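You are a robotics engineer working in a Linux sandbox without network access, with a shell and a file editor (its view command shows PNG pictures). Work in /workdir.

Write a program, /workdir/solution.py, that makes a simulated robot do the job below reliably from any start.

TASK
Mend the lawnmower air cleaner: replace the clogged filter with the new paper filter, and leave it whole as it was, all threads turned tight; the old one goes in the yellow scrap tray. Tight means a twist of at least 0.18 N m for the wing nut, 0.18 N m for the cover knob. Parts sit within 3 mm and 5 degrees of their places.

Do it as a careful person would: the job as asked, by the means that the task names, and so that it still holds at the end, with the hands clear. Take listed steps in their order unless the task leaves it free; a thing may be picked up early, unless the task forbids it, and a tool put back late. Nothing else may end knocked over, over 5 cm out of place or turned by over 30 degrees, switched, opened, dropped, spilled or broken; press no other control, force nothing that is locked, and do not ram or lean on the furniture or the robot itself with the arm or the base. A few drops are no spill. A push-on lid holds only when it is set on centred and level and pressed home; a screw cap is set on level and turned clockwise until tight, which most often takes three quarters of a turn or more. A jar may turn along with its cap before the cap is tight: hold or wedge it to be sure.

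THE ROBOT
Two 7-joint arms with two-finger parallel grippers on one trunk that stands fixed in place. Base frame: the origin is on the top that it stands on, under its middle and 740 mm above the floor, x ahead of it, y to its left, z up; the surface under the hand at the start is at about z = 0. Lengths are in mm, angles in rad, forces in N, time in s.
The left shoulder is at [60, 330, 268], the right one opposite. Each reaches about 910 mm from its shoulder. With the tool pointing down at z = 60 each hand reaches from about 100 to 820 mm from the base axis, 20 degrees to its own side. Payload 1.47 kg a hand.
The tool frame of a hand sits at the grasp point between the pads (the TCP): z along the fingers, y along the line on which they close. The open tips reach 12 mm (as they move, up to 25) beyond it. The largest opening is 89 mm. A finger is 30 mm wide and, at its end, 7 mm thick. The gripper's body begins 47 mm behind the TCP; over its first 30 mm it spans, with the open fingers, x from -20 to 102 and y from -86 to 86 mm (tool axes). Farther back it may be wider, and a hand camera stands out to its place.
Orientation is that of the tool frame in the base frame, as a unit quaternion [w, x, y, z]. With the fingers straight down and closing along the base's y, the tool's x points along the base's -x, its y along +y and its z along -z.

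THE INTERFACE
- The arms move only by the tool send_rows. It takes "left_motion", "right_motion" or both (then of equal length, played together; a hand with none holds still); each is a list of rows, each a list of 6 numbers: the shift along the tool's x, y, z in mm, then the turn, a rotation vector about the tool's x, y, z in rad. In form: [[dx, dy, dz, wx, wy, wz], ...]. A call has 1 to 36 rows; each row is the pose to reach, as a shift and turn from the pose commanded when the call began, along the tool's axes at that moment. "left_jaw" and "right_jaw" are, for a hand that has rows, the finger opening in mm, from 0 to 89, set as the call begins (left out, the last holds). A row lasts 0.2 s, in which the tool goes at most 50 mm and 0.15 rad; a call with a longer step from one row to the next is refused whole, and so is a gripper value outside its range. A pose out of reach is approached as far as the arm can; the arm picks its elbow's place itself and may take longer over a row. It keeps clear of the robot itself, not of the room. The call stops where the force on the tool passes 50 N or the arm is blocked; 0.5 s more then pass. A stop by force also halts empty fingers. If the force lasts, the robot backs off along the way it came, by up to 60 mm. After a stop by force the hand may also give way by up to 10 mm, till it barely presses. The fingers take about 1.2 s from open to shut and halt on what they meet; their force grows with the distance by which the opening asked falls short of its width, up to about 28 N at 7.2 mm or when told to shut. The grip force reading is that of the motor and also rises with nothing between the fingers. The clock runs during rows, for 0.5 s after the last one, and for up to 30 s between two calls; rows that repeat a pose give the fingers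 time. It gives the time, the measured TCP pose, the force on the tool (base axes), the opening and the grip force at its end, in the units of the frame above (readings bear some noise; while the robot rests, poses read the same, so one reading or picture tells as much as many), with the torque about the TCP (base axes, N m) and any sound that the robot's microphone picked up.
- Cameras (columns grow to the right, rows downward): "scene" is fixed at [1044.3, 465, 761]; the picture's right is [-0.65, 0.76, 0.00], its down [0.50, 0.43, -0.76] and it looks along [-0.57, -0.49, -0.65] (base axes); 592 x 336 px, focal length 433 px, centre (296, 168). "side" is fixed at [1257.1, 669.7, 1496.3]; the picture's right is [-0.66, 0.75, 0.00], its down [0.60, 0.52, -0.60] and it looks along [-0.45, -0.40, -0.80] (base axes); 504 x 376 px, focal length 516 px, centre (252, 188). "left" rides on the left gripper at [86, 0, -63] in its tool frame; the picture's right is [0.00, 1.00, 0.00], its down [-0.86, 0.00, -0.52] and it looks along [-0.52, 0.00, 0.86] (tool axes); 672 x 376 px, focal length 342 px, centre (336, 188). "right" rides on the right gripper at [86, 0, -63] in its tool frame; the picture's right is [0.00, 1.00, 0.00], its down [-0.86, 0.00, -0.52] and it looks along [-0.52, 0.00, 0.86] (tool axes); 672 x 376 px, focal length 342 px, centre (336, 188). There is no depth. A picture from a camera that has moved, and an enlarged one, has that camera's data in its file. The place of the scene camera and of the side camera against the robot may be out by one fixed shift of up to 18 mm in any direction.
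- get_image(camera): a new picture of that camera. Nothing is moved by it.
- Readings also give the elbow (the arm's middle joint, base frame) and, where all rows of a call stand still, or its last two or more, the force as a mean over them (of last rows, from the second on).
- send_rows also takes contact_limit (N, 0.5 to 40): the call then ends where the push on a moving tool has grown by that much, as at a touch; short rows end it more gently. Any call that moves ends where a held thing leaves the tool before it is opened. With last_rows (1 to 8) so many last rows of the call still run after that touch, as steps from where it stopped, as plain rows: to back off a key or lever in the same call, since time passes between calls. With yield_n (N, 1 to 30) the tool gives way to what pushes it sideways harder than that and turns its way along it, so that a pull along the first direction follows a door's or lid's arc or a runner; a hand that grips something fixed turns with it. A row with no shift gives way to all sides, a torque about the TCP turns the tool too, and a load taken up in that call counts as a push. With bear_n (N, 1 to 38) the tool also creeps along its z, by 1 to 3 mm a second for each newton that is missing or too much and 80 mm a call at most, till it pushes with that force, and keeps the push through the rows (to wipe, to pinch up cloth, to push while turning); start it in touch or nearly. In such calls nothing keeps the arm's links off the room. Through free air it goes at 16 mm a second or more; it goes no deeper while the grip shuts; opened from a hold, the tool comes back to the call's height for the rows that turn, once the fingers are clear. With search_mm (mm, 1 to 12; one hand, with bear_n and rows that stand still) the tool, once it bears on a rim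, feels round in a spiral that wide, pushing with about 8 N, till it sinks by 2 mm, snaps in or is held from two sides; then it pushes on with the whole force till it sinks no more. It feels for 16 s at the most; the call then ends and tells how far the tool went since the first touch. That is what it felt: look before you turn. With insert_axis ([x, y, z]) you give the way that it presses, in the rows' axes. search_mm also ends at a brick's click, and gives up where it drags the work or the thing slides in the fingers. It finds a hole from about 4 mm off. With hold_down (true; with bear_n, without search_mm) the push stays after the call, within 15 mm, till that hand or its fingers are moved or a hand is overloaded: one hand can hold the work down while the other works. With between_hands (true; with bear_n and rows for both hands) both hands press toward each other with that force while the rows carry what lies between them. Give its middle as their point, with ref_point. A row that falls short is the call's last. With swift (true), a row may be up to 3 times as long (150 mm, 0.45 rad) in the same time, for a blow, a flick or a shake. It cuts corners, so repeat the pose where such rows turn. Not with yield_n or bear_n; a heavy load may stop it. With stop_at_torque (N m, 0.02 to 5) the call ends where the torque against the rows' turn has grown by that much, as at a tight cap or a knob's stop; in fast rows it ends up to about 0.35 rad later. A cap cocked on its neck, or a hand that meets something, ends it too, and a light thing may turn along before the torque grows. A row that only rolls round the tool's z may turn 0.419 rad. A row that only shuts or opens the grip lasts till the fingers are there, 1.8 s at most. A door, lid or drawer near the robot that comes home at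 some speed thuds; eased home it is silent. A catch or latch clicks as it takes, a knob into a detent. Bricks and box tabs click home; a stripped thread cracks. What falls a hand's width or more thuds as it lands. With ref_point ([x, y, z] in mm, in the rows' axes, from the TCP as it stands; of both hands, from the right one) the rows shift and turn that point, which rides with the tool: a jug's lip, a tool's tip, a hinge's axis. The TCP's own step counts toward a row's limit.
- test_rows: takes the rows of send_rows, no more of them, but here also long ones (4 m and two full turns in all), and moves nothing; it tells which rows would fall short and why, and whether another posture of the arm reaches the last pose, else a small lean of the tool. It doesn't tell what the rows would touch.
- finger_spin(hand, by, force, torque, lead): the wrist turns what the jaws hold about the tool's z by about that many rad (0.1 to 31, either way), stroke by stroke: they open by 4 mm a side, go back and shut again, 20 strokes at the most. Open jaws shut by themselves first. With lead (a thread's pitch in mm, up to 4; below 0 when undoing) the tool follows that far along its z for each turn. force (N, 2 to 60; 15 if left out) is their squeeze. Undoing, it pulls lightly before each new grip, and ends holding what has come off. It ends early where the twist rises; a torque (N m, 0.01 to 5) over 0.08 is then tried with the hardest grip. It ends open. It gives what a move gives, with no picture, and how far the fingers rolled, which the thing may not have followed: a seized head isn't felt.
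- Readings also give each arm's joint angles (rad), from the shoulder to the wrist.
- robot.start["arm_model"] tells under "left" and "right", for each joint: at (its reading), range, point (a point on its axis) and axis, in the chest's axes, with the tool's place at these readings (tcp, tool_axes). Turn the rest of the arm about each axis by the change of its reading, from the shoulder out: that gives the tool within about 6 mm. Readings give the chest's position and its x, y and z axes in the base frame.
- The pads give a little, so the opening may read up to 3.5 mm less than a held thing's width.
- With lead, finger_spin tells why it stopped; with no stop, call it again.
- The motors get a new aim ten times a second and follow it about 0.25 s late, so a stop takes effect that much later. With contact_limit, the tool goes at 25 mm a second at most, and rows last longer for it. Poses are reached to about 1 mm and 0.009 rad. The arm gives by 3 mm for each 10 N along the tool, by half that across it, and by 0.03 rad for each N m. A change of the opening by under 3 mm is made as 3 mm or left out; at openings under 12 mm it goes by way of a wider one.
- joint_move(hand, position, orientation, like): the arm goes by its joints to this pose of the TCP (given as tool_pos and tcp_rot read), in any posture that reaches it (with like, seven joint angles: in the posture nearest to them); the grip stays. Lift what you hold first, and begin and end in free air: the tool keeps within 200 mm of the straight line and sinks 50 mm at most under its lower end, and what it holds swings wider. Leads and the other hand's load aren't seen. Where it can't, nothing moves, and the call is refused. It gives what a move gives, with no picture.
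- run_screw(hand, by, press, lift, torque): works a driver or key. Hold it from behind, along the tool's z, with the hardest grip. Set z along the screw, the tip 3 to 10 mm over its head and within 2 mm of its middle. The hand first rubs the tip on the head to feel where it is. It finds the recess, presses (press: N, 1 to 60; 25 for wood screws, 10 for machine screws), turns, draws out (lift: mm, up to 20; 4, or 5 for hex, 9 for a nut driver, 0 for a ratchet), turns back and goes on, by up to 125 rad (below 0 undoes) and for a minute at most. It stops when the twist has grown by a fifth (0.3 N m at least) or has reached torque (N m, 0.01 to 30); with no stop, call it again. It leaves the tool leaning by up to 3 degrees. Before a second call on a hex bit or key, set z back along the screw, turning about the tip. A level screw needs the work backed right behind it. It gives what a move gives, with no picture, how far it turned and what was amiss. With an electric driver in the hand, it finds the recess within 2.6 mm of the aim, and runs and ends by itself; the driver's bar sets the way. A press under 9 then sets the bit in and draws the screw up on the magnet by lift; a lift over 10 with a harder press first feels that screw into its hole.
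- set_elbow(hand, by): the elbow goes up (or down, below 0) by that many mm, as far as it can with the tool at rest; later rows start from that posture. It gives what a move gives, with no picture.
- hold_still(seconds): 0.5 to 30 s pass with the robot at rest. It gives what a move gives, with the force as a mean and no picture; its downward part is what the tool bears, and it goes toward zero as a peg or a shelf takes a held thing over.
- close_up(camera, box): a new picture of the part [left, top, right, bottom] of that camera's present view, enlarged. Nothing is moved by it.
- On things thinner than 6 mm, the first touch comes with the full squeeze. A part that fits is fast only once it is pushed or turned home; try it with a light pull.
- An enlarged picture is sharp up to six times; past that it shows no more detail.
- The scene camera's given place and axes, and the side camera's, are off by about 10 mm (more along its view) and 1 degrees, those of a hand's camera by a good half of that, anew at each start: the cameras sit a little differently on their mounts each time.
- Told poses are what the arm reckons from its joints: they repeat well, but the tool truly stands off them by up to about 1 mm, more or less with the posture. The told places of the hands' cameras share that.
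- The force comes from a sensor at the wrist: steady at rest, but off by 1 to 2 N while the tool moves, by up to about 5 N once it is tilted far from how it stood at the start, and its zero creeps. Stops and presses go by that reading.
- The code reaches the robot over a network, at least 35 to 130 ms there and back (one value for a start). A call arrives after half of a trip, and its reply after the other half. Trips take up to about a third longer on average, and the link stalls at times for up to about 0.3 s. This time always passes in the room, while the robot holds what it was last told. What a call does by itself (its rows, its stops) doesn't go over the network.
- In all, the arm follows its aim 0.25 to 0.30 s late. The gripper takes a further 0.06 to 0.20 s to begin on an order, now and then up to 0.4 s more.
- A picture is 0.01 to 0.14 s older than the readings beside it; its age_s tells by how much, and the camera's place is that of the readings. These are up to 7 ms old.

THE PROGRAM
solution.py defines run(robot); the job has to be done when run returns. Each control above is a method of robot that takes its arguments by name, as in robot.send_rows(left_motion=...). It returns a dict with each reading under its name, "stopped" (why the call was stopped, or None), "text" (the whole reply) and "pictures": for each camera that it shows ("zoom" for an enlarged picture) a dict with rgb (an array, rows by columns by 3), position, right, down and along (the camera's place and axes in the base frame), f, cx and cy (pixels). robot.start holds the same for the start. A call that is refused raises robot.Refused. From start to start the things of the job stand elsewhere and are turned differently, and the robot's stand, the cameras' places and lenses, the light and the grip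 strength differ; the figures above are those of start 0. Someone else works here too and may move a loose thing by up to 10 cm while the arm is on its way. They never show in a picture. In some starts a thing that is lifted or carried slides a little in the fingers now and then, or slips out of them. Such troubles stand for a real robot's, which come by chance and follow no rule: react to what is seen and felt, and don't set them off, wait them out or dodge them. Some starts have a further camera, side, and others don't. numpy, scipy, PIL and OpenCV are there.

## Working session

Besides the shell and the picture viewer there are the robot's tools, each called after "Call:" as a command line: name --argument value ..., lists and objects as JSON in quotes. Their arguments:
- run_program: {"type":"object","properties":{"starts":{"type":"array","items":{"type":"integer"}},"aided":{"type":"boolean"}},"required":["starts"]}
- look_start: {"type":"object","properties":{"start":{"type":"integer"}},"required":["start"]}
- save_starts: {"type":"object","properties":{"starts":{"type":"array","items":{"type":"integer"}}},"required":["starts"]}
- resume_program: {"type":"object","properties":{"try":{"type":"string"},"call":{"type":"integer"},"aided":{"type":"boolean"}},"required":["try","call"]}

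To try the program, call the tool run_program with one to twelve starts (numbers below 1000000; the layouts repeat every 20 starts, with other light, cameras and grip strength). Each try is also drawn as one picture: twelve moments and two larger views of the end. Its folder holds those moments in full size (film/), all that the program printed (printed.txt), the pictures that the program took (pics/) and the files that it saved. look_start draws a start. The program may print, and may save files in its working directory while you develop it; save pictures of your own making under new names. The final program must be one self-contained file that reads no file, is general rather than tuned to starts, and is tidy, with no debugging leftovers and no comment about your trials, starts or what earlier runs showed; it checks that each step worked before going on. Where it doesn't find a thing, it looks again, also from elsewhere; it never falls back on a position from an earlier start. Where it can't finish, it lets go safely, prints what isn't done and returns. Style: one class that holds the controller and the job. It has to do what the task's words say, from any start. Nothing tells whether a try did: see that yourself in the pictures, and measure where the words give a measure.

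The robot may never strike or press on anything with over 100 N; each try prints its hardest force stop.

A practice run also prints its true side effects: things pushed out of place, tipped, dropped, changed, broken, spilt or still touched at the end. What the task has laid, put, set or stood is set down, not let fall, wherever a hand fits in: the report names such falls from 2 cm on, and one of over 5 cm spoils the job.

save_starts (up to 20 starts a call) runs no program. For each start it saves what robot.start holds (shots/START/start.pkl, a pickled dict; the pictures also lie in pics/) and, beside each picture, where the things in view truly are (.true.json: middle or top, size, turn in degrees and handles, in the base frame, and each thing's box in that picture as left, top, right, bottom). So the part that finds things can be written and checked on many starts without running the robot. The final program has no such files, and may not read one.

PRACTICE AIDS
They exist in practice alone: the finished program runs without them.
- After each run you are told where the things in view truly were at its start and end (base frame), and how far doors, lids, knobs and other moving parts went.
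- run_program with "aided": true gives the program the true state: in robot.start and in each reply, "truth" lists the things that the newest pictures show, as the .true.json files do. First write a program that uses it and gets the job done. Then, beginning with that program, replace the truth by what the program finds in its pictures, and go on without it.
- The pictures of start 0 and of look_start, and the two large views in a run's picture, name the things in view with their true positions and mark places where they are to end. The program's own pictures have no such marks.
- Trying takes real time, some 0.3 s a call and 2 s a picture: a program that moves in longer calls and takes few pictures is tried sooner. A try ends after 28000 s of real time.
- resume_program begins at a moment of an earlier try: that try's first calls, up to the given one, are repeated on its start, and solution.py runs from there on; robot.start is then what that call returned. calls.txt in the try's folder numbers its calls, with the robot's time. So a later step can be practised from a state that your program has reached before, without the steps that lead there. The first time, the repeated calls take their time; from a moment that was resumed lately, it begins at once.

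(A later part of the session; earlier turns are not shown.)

```bash
cd /workdir && sed -n 330,640p job2.py
```

```text
        wrist = p - 247 * R[:, 2] - shoulder
        for _ in range(3):
            elbow = np.array(self.state[hand + "_elbow"])
            away, bend = (elbow - shoulder) @ side, np.linalg.norm(np.cross(elbow - shoulder, wrist)) / np.linalg.norm(wrist)
            if self.wall_gap(elbow) > (220 if away < 0 else 280) or away > min(120, 0.7 * bend):
                return
            self.order("set_elbow", hand=hand, by=-30 if away > 0 else 60)

    def way_to(self, p, R, opening):
        """Up, across and down to p, as low as clears everything."""
        start = self.aim[self.hand][0]
        columns = self.columns(self.held)
        balls = self.balls(max(opening, self.state[self.hand + "_gripper_width"]), bool(self.held))
        for z in np.arange(max(start[2], p[2]), 900, 12):
            way = [at(start, z)] * int(z > start[2] + 1) + [at(p, z)] + [p] * int(z > p[2] + 1)
            level = [pose for pose in self.route(way, R, 25) if pose[0][2] > z - 0.5]
            centres, gap = self.gaps(*map(np.array, zip(*level)), balls, columns[columns[:, 4] < 300])
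            if np.minimum(gap, centres[..., 2] - balls[:, 3]).min() > 14:
                return way
        return [p]

    def hop(self, p, R, jaw=None):
        self.mind_wrist()
        if self.aim[self.hand][1][2, 2] > -0.88 and not self.reaches(p, R, 0):
            self.go_home()
        self.travel(self.way_to(p, R, jaw or 0), R, jaw)

    def mind_wrist(self):
        twist, bend = self.state[self.hand + "_joint angles"][4:6]
        if abs(twist) > 1.9 or bend < 0:
            self.go_home()

    def go_home(self):
        """Rise, and take the arm by its joints to a plain posture over the middle of the bench."""
        hand = self.hand
        (p, R), home = self.aim[hand], at(self.shoulder[hand][:2] * (0, 0.5) + (350, 0), 380)
        self.play(self.route([at(p, max(p[2], 330))], R, 30))
        x, y, z, w = Rotation.from_matrix(self.axes(hand, home, 0.0)).as_quat()
        self.order("joint_move", hand=hand, position=home.tolist(), orientation=[w, x, y, z], like=PLAIN_POSTURE)
        self.aim[hand] = self.tool(hand)

    def reaches(self, p, R, back):
        """Whether the arm can hop to `back` mm short of this pose and go in from there."""
        poses = self.route(self.way_to(p - back * R[:, 2], R, 0) + [p], R, 45)
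        poses = poses[::-(len(poses) // 36 + 1)][::-1]
        return "fall short" not in self.robot.test_rows(**self.rows(poses))["text"]

    def slide(self, target, limit, step=5):
        """Go straight to target, gently; returns whether something was touched on the way."""
        p, R = self.aim[self.hand]
        n = max(1, int(np.ceil(np.linalg.norm(target - p) / step)))
        stop = self.play([(p + (target - p) * i / n, R) for i in range(1, n + 1)], contact_limit=limit)
        if stop and "as was asked" not in stop:
            raise RuntimeError(stop)
        if stop:
            way = (target - p) / np.linalg.norm(target - p)
            self.aim[self.hand] = p + way * (way @ (self.tool(self.hand)[0] - p)), R
        return bool(stop)

    def twist(self, z, roll, step=0.38):
        """Poses that roll the hand on the stud's axis while it goes to height z."""
        p, R = self.aim[self.hand]
        first, stud = self.roll(self.hand, p, R), self.places["carburettor"]
        n = max(1, int(np.ceil(abs(roll - first) / step)))
        return [(at(stud, p[2] + (z - p[2]) * i / n), self.axes(self.hand, at(stud, z), first + (roll - first) * i / n))
                for i in range(1, n + 1)]

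    def jaws(self, opening):
        self.play([self.aim[self.hand]], opening)
        return self.state[self.hand + "_gripper_width"]

    def stow(self):
        """Put the hand in use out of the other one's way."""
        hand = self.hand
        side = np.sign(self.shoulder[hand][1])
        spots = [at(self.shoulder[hand] + r * turn(side * a)[:, 0], 400) for r in (340, 470) for a in np.arange(-0.4, 1.45, 0.2)]
        poses = [(p, self.axes(hand, p, roll)) for p in spots for roll in np.linspace(-2, 2, 9) if abs(p[1]) < 680]
        P, R = map(np.array, zip(*poses))
        cost = self.strain(hand, P, R, 89) + np.maximum(0, 190 - self.wall_gap(P)) / 10
        cost -= (np.linalg.norm(P[:, :2] - self.places["carburettor"][:2], axis=1) + self.radius(hand, P)) / 200
        self.hop(*poses[np.argmin(cost)], 89)
        if self.wall_gap(self.shoulder[hand]) > 450:
            self.order("set_elbow", hand=hand, by=150)

    def use(self, hand):
        if hand != self.hand:
            self.stow()
            self.hand = hand

    # ---- Seeing

    def view(self, picture, hand):
        """A picture with its camera, maps from -1 to 1 of each colour, and what of the robot is in the way."""
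        rgb = cv2.GaussianBlur(picture["rgb"].astype(np.float32), (0, 0), 0.9)
        r, g, b = np.log(rgb + 4).transpose(2, 0, 1)
        rg, gb, light = r - g, g - b, (r + g + b) / 3
        brown = (rg > 0.1) & (gb > 0.1) & (abs(rg - gb) < 0.35) & (light > 3)
        tint, cast, level = [np.median(m[brown]) for m in (r - b, gb - rg, light)] if brown.any() else (0.55, 0.0, 4.3)
        warm = (r - b) / tint
        around = cv2.medianBlur(np.clip(warm[::8, ::8] * 100, 45, 130).astype(np.uint8), 15) / 100
        maps = dict(red=(rg - gb - 0.3) / 0.15, yellow=(gb - rg - 0.6) / 0.25, green=(0.22 * tint - rg) / 0.12,
                    grey=np.minimum((0.62 - warm / cv2.resize(around, rgb.shape[1::-1])) / 0.3, (0.22 + cast + rg - gb) / 0.12),
                    black=(-1.9 - np.log(np.maximum(warm * np.exp(light - level), 0.02))) / 0.8,
                    white=np.minimum((0.6 - abs(warm)) / 0.2, (light - level - 0.1) / 0.25))
        maps["wood"] = -np.maximum.reduce([(0.55 - warm) / 0.2, maps["yellow"], maps["red"], maps["green"]])
        p, R = self.tool(hand)
        gap = self.state[hand + "_gripper_width"] / 2
        own = [p + np.vstack([block((-13, 13), (s * (gap - 2), s * (gap + 11)), [28 - 13 * (gap / 44.5) ** 3]),
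                              block((-20, 20), (s * (gap - 2), s * (gap + 30)), [-35])]) @ R.T for s in (-1, 1)]
        for arm in HANDS:
            joints = [at(self.shoulder[arm], 0), self.shoulder[arm], np.array(self.state[arm + "_elbow"])]
            own += [np.vstack([lathe((45, -30), (r, 0), (45, 30))[::2] + q for q in np.linspace(a, b, 6)])
                    for r, a, b in zip((65, 85), joints, joints[1:])]
        return dict(hand=hand, rgb=rgb, position=np.array(picture["position"], float), f=picture["f"], own=own + MAST,
                    centre=np.array([picture["cx"], picture["cy"]]) - 0.5,
                    axes=np.array([picture[k] for k in ("right", "down", "along")], float),
                    maps={colour: np.clip(m, -1, 1).astype(np.float32) for colour, m in maps.items()})

    def look(self):
        return self.view(self.order("get_image", camera=self.hand)["pictures"][self.hand], self.hand)

    def project(self, view, points, mount=None):
        """Pixels and depths of points."""
        mount = self.mount[view["hand"]] if mount is None else mount
        q = ((points - view["position"]) @ view["axes"].T - mount[:3]) @ cv2.Rodrigues(mount[3:])[0]
        return view["centre"] + view["f"] * q[..., :2] / np.maximum(q[..., 2:], 1), q[..., 2]

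    def paint(self, canvas, pixels, value):
        if len(pixels) > 2:
            hull = cv2.convexHull(np.round(np.clip(pixels, -8000, 8000) * 16).astype(np.int32))
            cv2.fillConvexPoly(canvas, hull, value, shift=4)

    def masked(self, view, *but):
        """The view with the robot and all known things masked out, but for the things named."""
        hidden = list(view["own"])
        for name, pose in self.places.items():
            if name == "carburettor" and name not in but:
                body = [lathe((44, 60), (44, 78)), lathe((6, 78), (6, STUD_TOP)), block((-20, 80), (-24, 24), (12, 66))]
                hidden += [points @ turn(pose[2]).T + at(pose, 0) for points in body]
                hidden += [points for part in self.stack for points in self.solids(part, pose + (0, 0, 0, 0, PARTS[part]["seat"]))]
            elif name not in (*but, "tray", *self.unsure):
                hidden += self.solids(name, pose)
        if self.held and view["hand"] == self.hand:
            (p, R), (foot, axes), part = self.tool(self.hand), self.grip, PARTS[self.held]
            hull = lathe((part["radius"] + 3, -6), (part["radius"] + 3, part["height"]))
            hidden.append(p + (foot + hull @ axes.T) @ R.T)
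        seen = np.ones(view["rgb"].shape[:2], np.uint8)
        for points in hidden:
            pixels, depth = self.project(view, points)
            self.paint(seen, pixels[depth > 20], 0)
        return dict(view, seen=seen, maps={colour: m * seen for colour, m in view["maps"].items()})

    def frame(self, name, pose):
        """The foot and the axes of a thing that rests at this pose."""
        R, points = turn(pose[2], pose[3]), CORNERS[name]
        if name == "nut" and abs(pose[3]) == PI / 2:  # it rolls onto one wing or the other
            R = R @ turn(0.37 * np.sign(pose[3]))
        return at(pose[:2] - R[:2, 2] * points[:, 2].max() / 2, pose[4] - (points @ R[2]).min()), R

    def solids(self, name, pose):
        foot, R = self.frame(name, pose)
        return [foot + points @ R.T for _, points in SHAPES[name][1]]

    def pieces(self, name, pose):
        """(colour, amount of it, points) for each piece of a thing and of what shows with it on the stud."""
        group = {name: pose[4]}
        if name == "carburettor":
            shown = self.stack[self.stack.index("cover"):] if "cover" in self.stack else self.stack[:1]
            group.update({part: PARTS[part]["seat"] for part in shown}, stud=78)
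        elif pose[4] > 60:
            group.update(stud=78)
        return [(SHAPES[part][0], value, points) for part, floor in group.items()
                for (value, _), points in zip(SHAPES[part][1], self.solids(part, [*pose[:4], floor]))]

    def likeness(self, view, colour, pieces):
        """How well a colour fills the pieces' outline and ends at it, from -1 to 1."""
        shown = []
        for own, value, points in sorted(pieces, key=lambda piece: -np.linalg.norm(piece[2].mean(axis=0) - view["position"])):
            pixels, depth = self.project(view, points)
            shown.append((value * (own == colour), pixels[depth > 20]))
        corners = np.concatenate([pixels for value, pixels in shown if value])
        if len(corners) < 3:
            return 0.0
        size = np.array(view["seen"].shape[::-1])
        low, high = np.maximum(corners.min(axis=0), -size / 2), np.minimum(corners.max(axis=0), 1.5 * size)
        if (np.minimum(high, size) <= np.maximum(low, 0)).any():
            return 0.0
        zoom = 72 / (high - low).max()
        origin = (low + high) / 2 - 47.5 / zoom
        mask = np.zeros((192, 192), np.uint8)
        for value, pixels in shown:
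            self.paint(mask, (pixels - origin) * 2 * zoom + 0.5, int(255 * value))
        mask = cv2.resize(mask, (96, 96), interpolation=cv2.INTER_AREA) / np.float32(255)
        blur = cv2.GaussianBlur(mask, (0, 0), 3.5)
        patch = cv2.warpAffine(view["maps"][colour], zoom * np.column_stack([np.eye(2), -origin]), (96, 96))
        inner, outer = mask * (1.04 - blur), (1 - mask) * blur
        return float((inner * patch).sum() / (inner.sum() + 1) - (outer * patch).sum() / (outer.sum() + 1)) / 2

    def round(self, name, pose):
        return name in PARTS and name != "nut" and abs(np.sin(pose[3])) < 0.1

    def match(self, views, name, seeds, tries):
        """The (likeness, pose) pairs reached from the most promising seeds, best first."""
        colours = [SHAPES[name][0]] + ["red"] * (name == "carburettor" and bool(self.stack))

        def cost(pose):
            pieces = self.pieces(name, pose)
            return -sum(self.likeness(view, colour, pieces) for view in views for colour in colours) / len(colours)

        results = []
        for seed in sorted(seeds, key=cost)[:tries]:
            n = 2 if self.round(name, seed) else 3
            steps = np.diag([SIZES[name] / 14, SIZES[name] / 14, 0.15, 0, 0])[:n]
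            best = minimize(lambda x: cost(seed + x @ steps), np.zeros(n), method="Nelder-Mead",
                            options=dict(initial_simplex=np.eye(n + 1, n, -1), xatol=0.03, fatol=1, maxfev=120))
            results.append((-best.fun, seed + best.x @ steps))
        return sorted(results, key=lambda result: -result[0])

    def edges(self, view, name, pose, reach):
        """Points of the visible outlines, their normals in the picture, the best edge near each and its strength."""
        seen = cv2.erode(view["seen"], np.ones((7, 7)), borderValue=0)
        marks = []
        for _, _, points in sorted(self.pieces(name, pose), key=lambda piece: np.linalg.norm(piece[2].mean(axis=0) - view["position"])):
            pixels = np.clip(self.project(view, points)[0], -2000, 2000)
            ring = cv2.convexHull(pixels.astype(np.float32), returnPoints=False)[:, 0]
            ring = np.append(ring, ring[0])
            sides = np.diff(pixels[ring], axis=0)
            run = np.append(0, np.cumsum(np.linalg.norm(sides, axis=1) + 1e-6))
            t = np.arange(0.5, run[-1], np.clip(run[-1] / 60, 2, 8))
            spots = np.column_stack([np.interp(t, run, c) for c in points[ring].T])
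            normals = (sides / np.diff(run)[:, None])[np.searchsorted(run, t) - 1] @ [[0, 1], [-1, 0]]
            on = self.project(view, spots)[0]
            u, v = np.clip(np.round(on), 0, np.array(seen.shape[::-1]) - 1).astype(int).T
            marks.append(np.hstack([spots, normals, on])[seen[v, u] > 0])
            self.paint(seen, pixels, 0)
        spots, normals, on = np.split(np.concatenate(marks), [3, 5], axis=1)
        if not len(spots):
            return spots, normals, on, np.zeros(0)
        offsets = np.arange(-reach - 1, reach + 1.1, 0.25)
        lines = cv2.remap(view["rgb"], (on[:, None] + offsets[:, None] * normals[:, None]).astype(np.float32), None, cv2.INTER_CUBIC)
        step = np.linalg.norm(lines[:, 6:] - lines[:, :-6], axis=2)
        contrast = step / (step + 0.12 * np.linalg.norm(lines.mean(axis=1), axis=1)[:, None] + 4)
        crest = (step[:, 1:-1] >= step[:, 2:]) & (step[:, 1:-1] >= step[:, :-2])
        strength = crest * contrast[:, 1:-1] ** 2 * np.exp(-(offsets[4:-4] / reach) ** 2)
        return spots, normals, on + offsets[4:-4][strength.argmax(axis=1), None] * normals, strength.max(axis=1)

    def refine(self, views, name, pose, slack=10.0, calibrate=False):
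        """Fit outlines to the pictures' edges, and the camera's mount too if asked: (how well, pose)."""
        hand = views[0]["hand"]
        scale = np.array([slack, slack, 1e-3 if self.round(name, pose) else 0.5, 5, 5, 12, 0.008, 0.008, 0.008])[:9 if calibrate else 3]
        for reach in (9, 9, 7, 5, 4, 3, 2, 2) if calibrate else (5, 3, 2):
            marks = []
            for view in views:
                own = pose
                if reach > 5:
                    own = self.match([view], name, [pose + [*shift, 0, 0] for shift in block((-8, 0, 8), (-8, 0, 8), [0])], 1)[0][1]
                spots, *rest = self.edges(view, name, own, reach)
                marks.append((view, (spots - at(own, 0)) @ turn(own[2] - pose[2]), *rest))

            def misses(x):
                R, shift, mount = turn(x[2]), at(pose[:2] + x[:2], 0), x[3:] if calibrate else None
                return np.concatenate([((self.project(view, spots @ R.T + shift, mount)[0] - pixels) * normals).sum(axis=1)
                                       for view, spots, normals, pixels, _ in marks])

            weights = np.concatenate([mark[-1] for mark in marks])
            x = np.append(np.zeros(3), self.mount[hand])[:len(scale)]
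            for spread in (reach, reach / 2, reach / 3):
                miss = misses(x)
                slopes = np.column_stack([(misses(x + 0.01 * step) - miss) * 100 for step in np.diag(scale)])
                pull = slopes.T * weights / (1 + (miss / spread) ** 2) ** 2
                x = x - scale * np.linalg.solve(pull @ slopes + 3 * np.eye(len(x)), pull @ miss + 3 * x / scale)
            quality = (weights / (1 + misses(x) ** 2)).sum() / (len(weights) + 10)
            pose = pose + [*x[:3], 0, 0]
            if calibrate:
                self.mount[hand] = x[3:]
        return quality, pose

    def pinpoint(self, views, name, pose):
        starts = [pose + [x, y, a, 0, 0] for x, y in ((0, 0), (2.5, 0), (-2.5, 0), (0, 2.5), (0, -2.5))
                  for a in ((-0.3, 0, 0.3) if name == "nut" else [0])]
        return max((self.refine(views, name, start) for start in starts), key=lambda result: result[0])

    def from_above(self, view, image, z, grid):
        """What an image of the view shows at the points of a grid at height z."""
        pixels, depth = self.project(view, np.concatenate([grid, 0 * grid[..., :1] + z], axis=-1))
        pixels[depth < 20] = -9
        return cv2.remap(image, pixels.astype(np.float32), None, cv2.INTER_LINEAR)

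    def blobs(self, views, name):
        """Places on the bench that show a patch of the thing's colour and size."""
        cell = max(2.5, SIZES[name] / 16)
        grid = np.stack(np.meshgrid(np.arange(-150, 1000, cell), np.arange(-800, 800, cell), indexing="ij"), axis=-1)
        z = 10 if name == "carburettor" else 0.65 * CORNERS[name][:, 2].max()
        found = sum(np.maximum(0, self.from_above(view, view["maps"][SHAPES[name][0]], z, grid)) for view in views)
        spread = SIZES[name] / 4 / cell
        patches = cv2.GaussianBlur(found, (0, 0), spread) - cv2.GaussianBlur(found, (0, 0), 2.5 * spread)
        peaks = (patches == cv2.dilate(patches, np.ones((9, 9)))) & (patches > 0.01)
        if name != "leaflet":
            peaks &= self.wall_gap(grid) > -10
        return grid[peaks][np.argsort(-patches[peaks])]

    def seeds(self, name, spot):
        """Groups of like poses to try for a thing near a spot."""
        spots = spot + [(0, 0), (1, 0), (-1, 0), (0, 1), (0, -1)] * np.array(SIZES[name] / 5)
        floors, groups = np.zeros(5), []
        for below, half, height in (("carburettor", (95, 70), 9.6), ("tray", (70, 50), 4)):
            if name in PARTS and below in self.places:
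                pose = self.places[below]
                floors += height * (abs((spots - pose[:2]) @ turn(pose[2])[:2, :2]) < half).all(axis=1)
        for tip in [0] + PARTS[name]["tips"] if name in self.unsure else [self.places[name][3] if name in self.places else 0]:
            headings = np.arange(6).reshape(1, 6) * PI / 6
```

```bash
cd /workdir && sed -n 640,930p job2.py
```

```text
            headings = np.arange(6).reshape(1, 6) * PI / 6
            if tip % PI:
                headings = np.arange(12).reshape(4, 3) * PI / 6
            elif name == "leaflet":
                headings = np.arctan2(spot[1], spot[0] - 200) + headings - 2.9
            elif name == "carburettor" and name in self.places:
                headings = self.places[name][2] + headings - PI / 3
            elif name in PARTS and name != "nut":
                headings = [[0]]
            groups += [[np.array([*xy, heading, tip, floor]) for xy in spots for heading in group] for group in headings for floor in np.unique(floors)]
        return groups

    def novelty(self, views, name, spot):
        """Below 0 where a part's colour showed all along. The nut, which mirrors what is near it, gets credit for being new."""
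        grid, z = spot[:2] + np.mgrid[-1:1:25j, -1:1:25j].T * PARTS[name]["radius"], PARTS[name]["height"] / 2
        now, before = (np.median([np.maximum(0, self.from_above(view, view["maps"][SHAPES[name][0]], z, grid)).mean() for view in group
                                  if self.from_above(view, view["seen"], z, grid).mean() > 0.6] or [0.05])
                       for group in (views, self.first_views))
        if name == "nut":  # it fills no more than a third of the square around it
            return np.clip(1.5 * min(now, 0.6 - now) - 3 * before, -0.3, 0.3)
        return np.clip(1.5 * now - 3 * before, -0.3, 0)

    def fits(self, views, name, groups, tries=1):
        """(likeness, edge fit, pose) of the best matches from groups of seeds."""
        matches = [found for seeds in groups for found in self.match(views, name, seeds, tries)]
        results = []
        for likeness, pose in sorted(matches, key=lambda found: -found[0])[:4 * len(views)]:
            novelty = self.novelty(views, name, pose) if name in PARTS else 0
            results.append((likeness / len(views) + novelty, *self.pinpoint(views, name, pose)))
        self.note(name, results)
        return results

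    def best(self, results):
        """The best of such fits, as (score, pose)."""
        return max(((likeness + 2 * edges, pose) for likeness, edges, pose in results), key=lambda result: result[0], default=(0, None))

    def detect(self, view, name):
        """The pose of a known thing in a view, or None: first where it was last seen, then anywhere."""
        views, last = [self.masked(view, name)], self.places[name]
        least = {"nut": (0.15, 0.22), "tray": (0.2, 0.08)}.get(name, (0.2, 0.17))
        headings = np.arange(6) * PI / 6 if name == "nut" and not last[3] else [0]
        there = [[last + [x, y, a, 0, 0] for x, y, _ in block((-0.1, 0, 0.1), (-0.1, 0, 0.1), [0]) * SIZES[name] for a in headings]]
        anywhere = [seeds for spot in self.blobs(views, name)[:8] for seeds in self.seeds(name, spot)]
        for groups in (there, anywhere):
            results = [fit for fit in self.fits(views, name, groups, 2) if fit[0] > least[0] and fit[1] > least[1]]
            if results:
                return self.best(results)[1]
        return None

    def shows_hole(self, views, pose):
        """Whether the knob's upper face has a dark spot in its middle."""
        grid, depths = pose[:2] + np.mgrid[-12:12.1:0.5, -12:12.1:0.5].T, []
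        for view in views:
            light = np.log(self.from_above(view, view["rgb"][..., 1].copy(), pose[4] + 18.5, grid) + 4)
            spot = cv2.GaussianBlur(light, (0, 0), 2)
            depths.append((cv2.morphologyEx(spot, cv2.MORPH_CLOSE, np.ones((17, 17))) - spot)[18:31, 18:31].max())
        self.note("hole", np.round(depths, 2))
        return np.median(depths) > 0.45

    def note(self, *what):
        pass

    def on_stud(self, name):
        """Look whether a part is on the stud: its pose there, or None."""
        views = [self.view_carburettor(roll) for roll in ((-0.8, 0.8) if name == "nut" else [0.0])]
        views = [self.masked(view, name, "carburettor") for view in views]
        seat = np.array([*self.places["carburettor"][:2], 0, 0, PARTS[name]["seat"]])
        if name == "nut":
            found = [self.refine(views, name, seat + (0, 0, heading, 0, height), 1)
                     for heading in np.arange(12) * PI / 12 for height in (0, 7)]
        else:
            poses = [seat + (0, 0, 0, 0, height) for height in range(0, 45, 4)]
            found = [(self.likeness(views[0], SHAPES[name][0], self.pieces(name, pose)), pose) for pose in poses]
        score, pose = max(found, key=lambda result: result[0])
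        self.note(name, [(-1, score, pose)])
        return pose if score > {"knob": 0.12, "nut": 0.21}.get(name, 0.28) else None

    def tour(self, near):
        """Yields views of the bench from one place after another, beginning above this one."""
        stops = []
        for hand in [self.hand] if self.held else HANDS:
            shoulder = self.shoulder[hand][:2]
            out = near[:2] - shoulder
            spots = [shoulder + out * np.clip(1, 300 / np.linalg.norm(out), 560 / np.linalg.norm(out))]
            spots += [shoulder + r * turn(a)[:2, 0] for r in (330, 560) for a in (-0.9, 0, 0.9)]
            stops += [(np.linalg.norm(spot - near[:2]) + 250 * (hand != self.hand), hand, at(spot, 320), roll)
                      for k, spot in enumerate(spots) for roll in ((1.6, -1.6) if k else (1.6, 0, -1.6))]
        for _, hand, p, roll in sorted(stops, key=lambda stop: stop[0]):
            R = self.axes(hand, p, roll)
            if self.strain(hand, p[None], R[None], 89)[0] < 3 and self.wall_gap(p) > 130 and abs(p[1]) < 600:
                self.use(hand)
                self.mind_wrist()
                if self.reaches(p, R, 0):
                    self.hop(p, R, None if self.held else 89)
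                    yield self.look()

    def find(self, name):
        """Look from elsewhere for a thing that isn't where it was."""
        for view in self.tour(self.places[name]):
            if self.locate(name, view) is not None:
                return
        raise RuntimeError(f"the {name} is nowhere to be seen")

    def locate(self, name, view=None):
        """Look for a thing from where the hand is, and note its pose."""
        pose = self.detect(view or self.look(), name)
        if pose is not None:
            self.places[name] = pose
        return pose

    def doubt(self, name):
        self.unsure.setdefault(name, self.aim[self.hand][0])

    def sightings(self, views, name, checked):
        """The (score, pose) of what looks like a lost part in each of these views, but for spots already checked."""
        found = []
        for view in (self.masked(view, name) for view in views):
            spots = [spot for spot in self.blobs([view], name) if np.linalg.norm(spot - self.unsure[name][:2]) < 450
                     and all(np.linalg.norm(spot - other) > 25 for other in checked) and self.novelty([view], name, spot) > -0.1]
            found += [self.best(self.fits([view], name, self.seeds(name, spot))) for spot in spots[:5]]
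        return found

    def look_around(self, name):
        """Views of a loose part from three sides that are open, as close as there is room."""
        target = at(self.places[name], self.places[name][4] + PARTS[name]["height"] / 2)
        self.use(min(HANDS, key=lambda hand: abs(self.radius(hand, target) - 420) + 200 * (hand != self.hand)))
        heading, slope, z = block(np.arange(24) * PI / 12, (0.3, 0.6, 0.95), (120, 160, 210, 270)).T
        R = np.array([turn(h) @ DOWN for h in heading])
        rays = slope[:, None] * R[..., 0] + UP
        P = target + rays * (z + 63 - target[2])[:, None] - R @ (86, 0, -63)
        cost = self.strain(self.hand, P, R, 89) + z / 100 + 2 * abs(slope - 0.6) + 5 * (z < target[2] + 100)
        sight = [self.gaps(target + rise * rays, R, np.zeros((1, 4)), self.columns(name))[1][:, 0] for rise in range(12, 160, 7)]
        cost += np.clip(14 - np.min(sight, axis=0), 0, 25) * 0.8
        views = []
        for _ in range(3):
            option = self.first_in_reach([(cost[i], P[i], R[i]) for i in np.argsort(cost)], 0)
            if option:
                self.hop(*option[1:], 89)
                views.append(self.look())
                cost += 1.5 * (1 + R[..., 0] @ option[2][:, 0]) ** 2 + 3 * (R[..., 0] @ option[2][:, 0] > 0.9)
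        return views

    def make_out(self, views, name, rough):
        """The pose of a part near a rough one, from close views; None if it isn't there."""
        views = [self.masked(view, name) for view in views]
        spots = [rough[:2]] + [spot for spot in self.blobs(views, name) if 8 < np.linalg.norm(spot - rough[:2]) < 40][:1]
        score, pose = self.best(self.fits(views, name, [seeds for spot in spots for seeds in self.seeds(name, spot)]))
        if score < 0.6:
            return None
        if name == "knob" and pose[3] == 0:
            pose[3] = PI * self.shows_hole(views, pose)
        elif name == "knob" and rough[3] and np.cos((pose - rough)[2]) < 0:  # on its side, its two faces look alike
            pose[2] += PI
        return pose

    def examine(self, name):
        """Find a part that may have fallen, on the stud or anywhere else, and tell how it lies."""
        checked = []
        if name in self.places:
            sightings = [(1.0, self.places.pop(name))]
        else:
            self.stack = [part for part in self.stack if part != name]
            first = self.look()
            self.use(self.main)
            if self.on_stud(name) is not None:
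                self.stack.append(name)
                del self.unsure[name]
                return
            sightings = self.sightings([first], name, checked)
        tour = self.tour(self.unsure[name])
        for bar in 0.3 + 0.55 * 0.85 ** np.arange(24):
            score, rough = max(sightings, key=lambda sighting: sighting[0], default=(0, None))
            if score < bar:
                sightings += self.sightings(itertools.islice(tour, 1), name, checked)
                continue
            self.places[name] = rough
            views = self.look_around(name)
            pose = self.make_out(views, name, rough) if views else None
            if pose is not None:
                self.places[name] = pose
                del self.unsure[name]
                return
            del self.places[name]
            checked.append(rough[:2])
            sightings = [other for other in sightings + self.sightings(views, name, checked) if np.linalg.norm((other[1] - rough)[:2]) > 25]
        raise RuntimeError(f"the {name} is nowhere to be seen")

    def look_at_stud(self, z, roll, aside):
        """Take a picture from height z beside the stud, on whichever side has more room."""
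        hand, p = self.hand, at(self.places["carburettor"], z)
        R = self.axes(hand, p, roll)
        P = p - 12 * R[:, 0] + np.outer((aside, -aside), R[:, 1])
        self.hop(P[np.argmin(self.strain(hand, P, np.array([R, R]), 89) + abs(self.radius(hand, P) - 420) / 100)], R)
        return self.look()

    def view_carburettor(self, roll=0.0):
        """Look at the carburettor from close by, past whatever is held, and note where its stud is."""
        hand = self.hand
        height, aside = (self.grip[0][2], PARTS[self.held]["radius"] + 35) if self.held else (35, 0)
        for trial in range(5):
            self.use(hand)
            view = self.look_at_stud(STUD_TOP + 25 + height, 1.0 - np.sign(roll) if trial % 2 else roll, aside)
            last, pose = self.places["carburettor"], self.detect(view, "carburettor")
            if pose is None:
                if trial % 2:
                    self.find("carburettor")
                continue
            moved = np.linalg.norm((pose - last)[:2])
            self.places["carburettor"] = pose if moved > 1.2 else np.append(0.7 * last[:2] + 0.3 * pose[:2], pose[2:])
            if moved < 15:
                return view
        raise RuntimeError("the carburettor could not be located")

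    def survey(self):
        """Find the things, choose the hand that works on the stud, and calibrate the hands' cameras."""
        views = [self.view(self.robot.start["pictures"][hand], hand) for hand in HANDS]
        for x, y, roll in ((270, 250, 1.9), (420, 200, 0.8), (250, 200, -0.8)):
            for self.hand, side in zip(HANDS, (1, -1)):
                p = np.array([x, side * y, 430.0])
                self.travel([p], self.axes(self.hand, p, -side * roll), 89)
            views += [self.view(self.order("get_image", camera=hand)["pictures"][hand], hand) for hand in HANDS]
            if self.place_all(views):
                break
        for name in ("carburettor", "tray", "new filter"):
            if name not in self.places:
                raise RuntimeError(f"the {name} is nowhere to be seen")

        def awkwardness(hand):
            stud, part, tray = (self.tilt_for(hand, p) for p in (at(self.places["carburettor"], 290), at(self.places["new filter"], 100),
                                                                 self.tray_spot(hand) + 160 * UP))
            crowded = self.radius(OTHER[hand], self.places["carburettor"]) < 265
            return (1000 * (stud != 0) + 700 * crowded + 300 * (part != 0) + (300 if tray is None else 200 * tray)
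                    + 0.3 * abs(self.radius(hand, self.places["carburettor"]) - 420))

        self.main = min(HANDS, key=awkwardness)
        self.hand = other = OTHER[self.main]
        self.use(self.main)
        close = self.calibrate()
        self.tell_ends(close)
        self.refine([self.masked(view, "carburettor") for view in views if view["hand"] == other],
                    "carburettor", self.places["carburettor"], 0.001, calibrate=True)
        self.place_all(views, ("leaflet", "tray", "new filter"))
        self.first_views = [self.masked(view) for view in views + close]
        self.wood = sum(self.from_above(view, view["maps"]["wood"], 0, BENCH) for view in self.first_views)

    def place_all(self, views, names=("leaflet", "carburettor", "tray", "new filter")):
        """Place things roughly from several wide views; returns whether all were seen."""
        for name in names:
            masked = [self.masked(view, name) for view in views]
            seeds = [seed for spot in self.blobs(masked, name)[:6] for seed in self.seeds(name, spot)[0]]
            seeds += [self.places[name]] if name in self.places else []
            matches = self.match(masked, name, seeds, 20 if name == "leaflet" else 8)
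            self.note(name, [(m[0], sum(o[0] > m[0] - 0.1 for o in matches), m[1]) for m in matches[:1]])
            if matches and matches[0][0] > (0.25 if name in PARTS else 0.55):
                self.places[name] = matches[0][1]
                if name == "leaflet":
                    self.place_wall([self.masked(view) for view in views])
        return all(name in self.places for name in names)

    def place_wall(self, views):
        """The wall is behind the leaflet, on the straight line at which the bench ends."""
        pose, lines = self.places["leaflet"], []
        along, behind = np.meshgrid(np.arange(-800, 800, 10.0), np.arange(110, 210, 2.0))
        clear = [cv2.erode(view["seen"], np.ones((19, 19))) for view in views]
        for R in map(turn, pose[2] + np.arange(-0.26, 0.26, 0.01)):
            grid, darkening = pose[:2] + np.stack([along, behind], axis=-1) @ R[:2, :2].T, 0
            for view, seen in zip(views, clear):
                light = np.log(self.from_above(view, view["rgb"], 0, grid)[..., 1] + 4)
                valid = cv2.erode(self.from_above(view, seen, 0, grid), np.ones((9, 3)))[2:-2]
                darkening = darkening + (np.clip(light[:-4] - light[4:] - 0.15, 0, 0.5) * valid).sum(axis=1)
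            lines.append((darkening.max(), R[:2, 1], pose[:2] @ R[:2, 1] + behind[2 + darkening.argmax(), 0]))
        self.wall = max(lines, key=lambda line: line[0])[1:]
        self.note("wall", self.wall)

    def calibrate(self):
        """View the carburettor from four sides and solve for its stud and the camera's mount together."""
        for _ in range(3):
            views = [self.look_at_stud(*place) for place in ((240, 1.8, 0), (235, 0.6, 45), (295, -0.6, 70), (235, -1.8, 30))]
            masked = [self.masked(view, "carburettor") for view in views]
            _, pose = self.refine(masked, "carburettor", self.places["carburettor"], calibrate=True)
            checks = [self.refine([view], "carburettor", pose) for view in masked]
            self.note("calibration", [(0, *check) for check in checks])
            if all(edges > 0.15 and np.linalg.norm((own - pose)[:2]) < 1.5 for edges, own in checks):
                self.places["carburettor"] = pose
                return views
            self.mount[self.hand] = np.zeros(6)
            self.place_all(views[-1:], ["carburettor"])
        raise RuntimeError("the camera could not be calibrated")

    def tell_ends(self, views):
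        """Point the carburettor's heading at the end of its plate that bears the bright barrel."""
```

```bash
cd /workdir && sed -n 930,1290p job2.py
```

```text
        """Point the carburettor's heading at the end of its plate that bears the bright barrel."""
        pose = self.places["carburettor"]
        barrel = (block(np.arange(46, 70, 2), np.arange(-10, 11, 2), [0]) @ turn(pose[2]).T)[None, :, :2]
        ahead, behind = (sum(np.maximum(0, self.from_above(view, view["maps"]["grey"], 55, pose[:2] + end * barrel)).sum()
                             for view in views) for end in (1, -1))
        pose[2] += PI * (behind > ahead)

    # ---- Handling

    def pinches(self, name, pose, wanted):
        """Yields (cost, position, orientation, width, whether it is the grip wanted, foot, axes) for a part at this pose.

        The hand may lean about the line on which its jaws close, and take the part with the middle or an edge of its pads.
        """
        for end in [pose, pose + (0, 0, PI, 0, 0)] if pose[3] and "filter" in name else [pose]:
            foot, axes = self.frame(name, end)
            for k, (lines, height, width) in enumerate(GRIPS[name]):
                for y, lean in itertools.product(lines @ axes.T, {wanted, -0.55, -0.3, 0, 0.3, 0.6, 0.95}):
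                    if abs(y[2]) > 0.5:
                        continue
                    y = y * (1, 1, name != "nut")
                    R = turn(np.arctan2(-y[0], y[1])) @ cv2.Rodrigues(np.arcsin(y[2]) * np.eye(3)[0])[0] @ turn(0, PI + lean)
                    (x_up, y_up, z_up), (across, _, along) = R[2].round(6), axes[:, 2] @ R
                    neck = name == "cover" and k == 0
                    if z_up > -0.55 or neck and along > 0.01:
                        continue
                    pinch = foot + axes[:, 2] * (64 - 12 * along + 15 * abs(across) if neck else height)
                    tilt = np.arctan2(across, -along)
                    left_over = np.arccos(min(1, np.hypot(across, along)) * np.cos(tilt - np.clip(tilt, -0.62, 1.05)))
                    for edge in [0] if neck else (0, 10, -10):
                        true = k == 0 and not pose[3] and lean == wanted and not edge
                        room = pinch[2] - pose[4] - (CLEAR if true else 1.2) - 15 * abs(x_up) - edge * x_up - abs(y_up) * (width / 2 + 17)
                        depth = min(12 if width < 60 else 20, room / -z_up)
                        if depth > 2:
                            cost = 4 * (not true) + 0.5 * k + 5 * left_over + 3 * abs(y_up) + 0.15 * abs(edge) + 0.3 * max(0, 8 - depth)
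                            yield cost, pinch - R @ (edge, 0, FINGER - depth), R, width, true, foot, axes

    def grasps(self, hand, name, pose, wanted):
        """(cost, position, orientation, opening, whether it is the grip wanted, foot, axes) for this hand, best first."""
        cost, P, R, widths, *rest = map(np.array, zip(*self.pinches(name, pose, wanted)))
        if name in self.released:
            cost -= 0.3 * (np.einsum("nij,ij->n", R, self.released[name]) > 2.98)
        options = []
        for width in np.unique(widths):
            these = np.flatnonzero(widths == width)
            for opening in {min(89, width + 20), width + 9}:
                total = cost[these] + 0.25 * (width + 20 - opening) + self.strain(hand, P[these], R[these], opening, name)
                options += [(value, P[i], R[i], opening, *(column[i] for column in rest)) for value, i in zip(total, these)]
        return sorted(options, key=lambda option: option[0])

    def first_in_reach(self, options, back):
        """The first of these (cost, position, orientation, ...) that the arm can get to from `back` mm short of it, or None."""
        self.mind_wrist()
        for _ in range(20):
            if not options or options[0][0] > 70:
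                break
            p, R = options[0][1:3]
            if self.reaches(p, R, back):
                return options[0]
            self.missed.append((p, R))
            options = [option for option in options if np.linalg.norm(option[1] - p) > 60 or (option[2] * R).sum() < 2.92]
        self.go_home()
        return None

    def shut(self, name, foot, axes, true=True):
        width, part = self.jaws(0), PARTS[name]
        if abs(width - part["width"]) > 3 if true else width < 8:
            self.doubt(name)
            raise RuntimeError(f"the grip missed the {name}")
        p, R = self.tool(self.hand)
        foot, axes = R.T @ (foot - p), R.T @ axes
        foot[1] = -axes[1, 2] * part["height"] / 2
        self.held, self.grip, self.width, self.true_grip = name, (foot, axes), width, true

    def pick(self, name, wanted, just_examined):
        """Pick up a part that is not screwed on, looking once more just before the hand goes in."""
        hand, on_stud = self.hand, name in self.stack
        for _ in range(6):
            pose = self.on_stud(name) if on_stud else self.places[name]
            if pose is None:
                return self.doubt(name)
            option = self.first_in_reach(self.grasps(hand, name, pose, wanted), 45)
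            if option is None:
                raise RuntimeError(f"no way of reaching the {name} was found")
            _, p, R, opening, true, foot, axes = option
            self.hop(p - 45 * R[:, 2], R, opening)
            self.released[name] = R
            now = pose if on_stud or just_examined and not true else self.locate(name)
            if now is None and not just_examined:
                return self.doubt(name)
            if now is None:
                now, true = pose, False
            turned = 0 if self.round(name, now) else abs(wrap(2 * (now - pose)[2])) / 2
            if np.linalg.norm((now - pose)[[0, 1, 4]]) < 4.5 and turned < 0.12:
                break
        else:
            true = False
        p, foot = p + at(now - pose, 0), foot + at(now - pose, 0)
        self.travel([p - 45 * R[:, 2]])
        self.missed.append((p, R))
        if self.slide(p, 6, 3) and np.linalg.norm(self.aim[hand][0] - p) > (2 if true else 5):
            if not on_stud:
                self.doubt(name)
            raise RuntimeError(f"the fingers touched something on the way to the {name}")
        self.shut(name, foot, axes, true)
        self.lift(on_stud)

    def lift(self, off_stud):
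        """Draw the gripped part up: gently until it is known to be free, and straight until it is off the stud."""
        name, p = self.held, self.aim[self.hand][0]
        if self.slide(p + 10 * UP, 8):
            raise RuntimeError(f"the {name} is stuck")
        self.stack = [part for part in self.stack if part != name]
        self.places.pop(name, None)
        self.missed = []
        if off_stud:
            self.travel([at(p, max(p[2] + 10, STUD_TOP + 16 + np.linalg.norm(self.grip[0])))], step=13)

    def set_down(self, spots):
        """Set the held part down on the best of these (cost, place) pairs, as near upright as the grip allows."""
        name, part, (foot, axes) = self.held, PARTS[self.held], self.grip
        hull = foot + CORNERS[name] @ axes.T
        outline = np.vstack([hull, block((-15, 15), [0], [26 - 13 * (self.width / 89) ** 3])])
        tilt, upright, found = np.arctan2(axes[0, 2], -axes[2, 2]), axes[2, 2] < -0.81, []
        for lean in [tilt] if upright else {np.clip(tilt, -0.62, 1.3), -0.55, -0.4, 0, 0.6, 0.8, 0.95, 1.05, 1.2}:
            for R in (turn(heading, PI + lean) for heading in np.arange(24) * PI / 12):
                reach = at(R @ (foot + axes[:, 2] * part["height"] / 2), (outline @ R[2]).min())
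                found += [(spot - reach, R, extra + 8 * np.arccos(min(1, R[2] @ axes[:, 2])), spot) for extra, spot in spots]
        P, R, extra, places = map(np.array, zip(*found))
        opening = min(89, max(part["opening"], self.width + 14))
        cost = self.strain(self.hand, P, R, opening, name) + extra
        options = [(cost[i], P[i], R[i], places[i]) for i in np.argsort(cost)]
        option = self.first_in_reach(options, 20) if options[0][2][2, 2] > -0.99 else options[0]
        if option is None:
            raise RuntimeError(f"no way of setting the {name} down was found")
        _, p, R, spot = option
        self.hop(p + 20 * UP, R)
        if not self.slide(p - 14 * UP, 3, 1.5) or self.aim[self.hand][0][2] > p[2] + 12:
            self.wood[np.linalg.norm(BENCH - spot[:2], axis=2) < 30] = -1
            raise RuntimeError(f"the {name} found no footing")
        self.jaws(opening)
        self.held, self.released[name] = None, R
        x, y, _ = R @ axes[:, 0 if upright else 2]
        self.places[name] = np.array([*spot[:2], np.arctan2(y, x), PI / 2 * (R[2] @ axes[:, 2] < 0.7), spot[2]])
        self.travel([self.aim[self.hand][0] + 3 * UP - 75 * R[:, 2]], step=25)
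        if not upright or name in self.unsure or self.locate(name) is None:
            self.unsure[name] = spot

    def unscrew(self, name):
        """Turn a threaded part off stroke by stroke, trying after each whether it lifts."""
        part, hand = PARTS[name], self.hand
        pose = self.on_stud(name)
        if pose is None:
            return self.doubt(name)
        stud, start, end = self.places["carburettor"], 2.3, -2.3
        if name == "nut":
            start, end = wrap(2 * (self.azimuth(hand, stud) - pose[2] - PI / 2 - 0.8)) / 2 + 0.8, -PI / 2
        z = part["seat"] + CLEAR + FINGER
        self.travel([at(stud, STUD_TOP + 40)], self.axes(hand, at(stud, z), start), part["opening"])
        unloaded = self.state[hand + "_wrist_force"][2]
        if self.slide(at(stud, z), 6):
            raise RuntimeError(f"the fingers touched something on the way to the {name}")
        for stroke in range(30):
            self.shut(name, at(stud, z - CLEAR - FINGER), self.aim[hand][1] @ DOWN @ turn(PI / 2))
            z += part["pitch"] * (start - end) / (2 * PI)
            poses = self.twist(z, end, 0.38 if stroke else 0.2)
            stop = self.play(poses + [(poses[-1][0] + 2 * UP, poses[-1][1])] * 3)
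            if stop:
                raise RuntimeError(stop)
            if self.state[hand + "_mean force"][2] - unloaded > -1.8 and not self.slide(at(stud, z + 9), 5):
                return self.lift(True)
            start, self.held = -end, None
            self.play([(at(stud, z), self.aim[hand][1])] * 3 + self.twist(z, start), part["opening"])
        raise RuntimeError(f"the {name} does not come off its thread")

    def put_on_stud(self, roll):
        """Lower the held part over the stud, feeling for the hole if it stops early."""
        name, part, hand = self.held, PARTS[self.held], self.hand
        self.view_carburettor(roll)
        if abs(self.state[hand + "_gripper_width"] - part["width"]) > 3:
            raise RuntimeError(f"the {name} has shifted in the fingers")
        R = self.axes(hand, at(self.places["carburettor"], 0), roll)
        seated = at(self.places["carburettor"], part["seat"] + part["rest"]) - R @ self.grip[0]
        above = at(seated, STUD_TOP + 9 + self.grip[0][2])
        self.travel([at(above, self.aim[hand][0][2]), above], R)
        for _ in range(3):
            self.slide(seated - 7 * UP, 4)
            if self.aim[hand][0][2] < seated[2] + 2.5:
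                break
            self.play([self.aim[hand]] * 2, bear_n=6, search_mm=5)
            self.aim[hand] = self.tool(hand)
            if self.aim[hand][0][2] < seated[2] + 6.5:
                break
        self.note("rests", self.aim[hand][0] - seated)
        if not -4 < self.aim[hand][0][2] - seated[2] < 6.5:
            raise RuntimeError(f"the {name} did not go down onto its seat")
        self.stack.append(name)

    def screw(self):
        """Start the held part on its thread, run it down stroke by stroke and tighten it."""
        part, hand = PARTS[self.held], self.hand
        winged = self.held == "nut"
        end, home = PI / 2 if winged else 2.2, part["seat"] + CLEAR + FINGER
        self.play(self.twist(self.aim[hand][0][2], end, 0.3), bear_n=4)
        if not self.slide(self.aim[hand][0] + 9 * UP, 5, 2):
            raise RuntimeError(f"the {self.stack.pop()} did not catch its thread")
        z = home + 5.5 * part["pitch"]
        for _ in range(30):
            roll = self.roll(hand, *self.aim[hand])
            start = roll - PI * np.floor((roll + 2.4) / PI) if winged else -end
            self.play([self.aim[hand]] * 3 + self.twist(z, start), part["opening"])
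            unloaded, torques = self.state[hand + "_ft_torque"][2], [0, 0]
            if abs(self.jaws(0) - part["width"]) > 3:
                raise RuntimeError(f"the grip missed the {self.held}")
            z = max(z - part["pitch"] * (end - start) / (2 * PI), home)
            if not self.play(self.twist(z, end, 0.3), stop_at_torque=0.13):
                continue
            if z > home + 1.5 * part["pitch"]:
                raise RuntimeError(f"the {self.held} binds before it is down")
            while self.roll(hand, *self.aim[hand]) < 2.6:
                if self.play(self.twist(z, self.roll(hand, *self.aim[hand]) + 0.05)):
                    break
                torques.append(self.state[hand + "_ft_torque"][2] - unloaded)
                if np.mean(torques[-3:]) > TIGHT:  # single readings chatter
                    return self.note("tight", np.round(torques[-3:], 2))
        raise RuntimeError(f"the {self.held} does not get tight")

    def recover(self):
        """After a mishap: set down what is still held, or else let go and back away."""
        name, hand = self.held, self.hand
        if name and name not in self.stack:
            self.doubt(name)
            self.width = self.jaws(0)
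            if self.width > 8:
                if np.linalg.norm(self.aim[hand][0][:2] - self.places["carburettor"][:2]) < 30:
                    self.lift(True)
                return self.set_down(self.free_spots(name, {hand, self.main}))
            self.places.pop(name, None)
            self.order("hold_still", seconds=4)
        self.held = None
        self.jaws(max(46, min(89, self.state[hand + "_gripper_width"] + 16)))
        p, R = self.aim[hand]
        if p[2] < 215:
            self.play([(p - back * R[:, 2], R) for back in range(10, 70, 10)], contact_limit=10)

    # ---- The job

    def fetch(self, name, hand, tilt=0.0):
        """Get a part upright into this hand with this tilt, by way of the bench and the other hand if need be."""
        for _ in range(10):
            doubtful = sorted(self.unsure)
            for part in doubtful:
                self.examine(part)
            if name in self.stack:
                self.use(self.main)
            else:
                self.use(min(HANDS, key=lambda h: self.grasps(h, name, self.places[name], tilt)[0][0] + 6 * (h != hand) + (h != self.hand)))
            if name in self.stack and "pitch" in PARTS[name]:
                self.unscrew(name)
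            else:
                self.pick(name, tilt if self.hand == hand else 0.0, name in doubtful)
            if self.held:
                if self.hand == hand and self.true_grip:
                    return
                self.set_down(self.free_spots(name, {hand, self.hand}))
        raise RuntimeError(f"the {name} could not be taken properly")

    def remove(self, name):
        self.fetch(name, self.main)
        self.set_down(self.free_spots(name, [self.main]))

    def tray_spot(self, hand):
        """The tray's middle, or a little beside it if that is too near the hand's own shoulder."""
        tray = self.places["tray"]
        shifts = block(np.arange(-32, 33, 4), (-8, -4, 0, 4, 8), [4]) @ turn(tray[2]).T
        spots = at(tray, 0) + shifts
        return spots[np.argmin(np.linalg.norm(shifts, axis=1) + 5 * np.maximum(0, 208 - self.radius(hand, spots)))]

    def scrap(self, name):
        tilts = {hand: self.tilt_for(hand, self.tray_spot(hand) + 160 * UP) for hand in (self.main, OTHER[self.main])}
        hand = next((hand for hand in tilts if tilts[hand] is not None), None)
        if hand is None:
            raise RuntimeError("the tray is out of reach")
        self.fetch(name, hand, tilts[hand])
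        p = self.tray_spot(hand) + 140 * UP
        self.hop(p, self.axes(hand, p, 0.0, turn(self.azimuth(hand, p), -tilts[hand]) @ -UP))
        if self.locate("tray") is None:
            self.find("tray")
        self.set_down([(0, self.tray_spot(hand))])
        if name in self.unsure:
            self.examine(name)
        tray, pose = self.places["tray"], self.places[name]
        if (abs((pose - tray)[:2] @ turn(tray[2])[:2, :2]) > (50, 30)).any():
            raise RuntimeError(f"the {name} is not in the tray")

    def fit(self, name):
        part = PARTS[name]
        if name in self.unsure and name not in self.places:
            self.examine(name)
        if name in self.stack:
            self.remove(name)
        self.fetch(name, self.main)
        self.put_on_stud(-2.2 if "pitch" in part else 0.0)
        if "pitch" in part:
            self.screw()
        self.jaws(part["opening"])
        self.held = None
        self.travel([at(self.aim[self.hand][0], STUD_TOP + 60)])
        if "pitch" not in part:
            pose = self.on_stud(name)
            if pose is None or pose[4] > part["seat"] + 4:
                raise RuntimeError(f"the {name} is not seen on its seat")

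    def finish(self):
        if self.held:
            self.recover()
        p = self.aim[self.hand][0]
        self.travel([at(p, max(p[2], 290))], jaw=89)

    def let_go(self):
        """Lower what is held until it bears on something, and leave it there."""
        p = self.aim[self.hand][0]
        self.slide(at(p, 20), 3)
        self.jaws(PARTS[self.held]["opening"])
        self.held = None
        self.slide(at(p, max(p[2], STUD_TOP + 60)), 10)

    def attempt(self, step, *arguments):
        for trial in range(6):
            try:
                if trial:
                    self.recover()
                return step(*arguments)
            except (RuntimeError, self.robot.Refused) as error:
                trouble = str(error)
                print(f"Trouble: {trouble}.")
        raise RuntimeError(trouble)

    def run(self):
        steps = [("find the things", self.survey)]
        steps += [(f"take off the {name}", self.remove, name) for name in ("knob", "cover", "nut")]
        steps += [("put the old filter in the tray", self.scrap, "old filter")]
        steps += [(f"fit the {name}", self.fit, name) for name in ("new filter", "nut", "cover", "knob")]
        try:
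            while steps:
                self.attempt(*steps[0][1:])
                steps.pop(0)
            print("The new filter is fitted, both threads are tight and the old filter is in the tray.")
        except RuntimeError:
            print("Not done: " + ", ".join(step[0] for step in steps) + ".")
        try:
            self.attempt(self.finish)
        except RuntimeError:
            print("The hand could not be put away.")
            if self.held:
                with contextlib.suppress(RuntimeError, self.robot.Refused):
                    self.let_go()


def run(robot):
    Job(robot).run()
```

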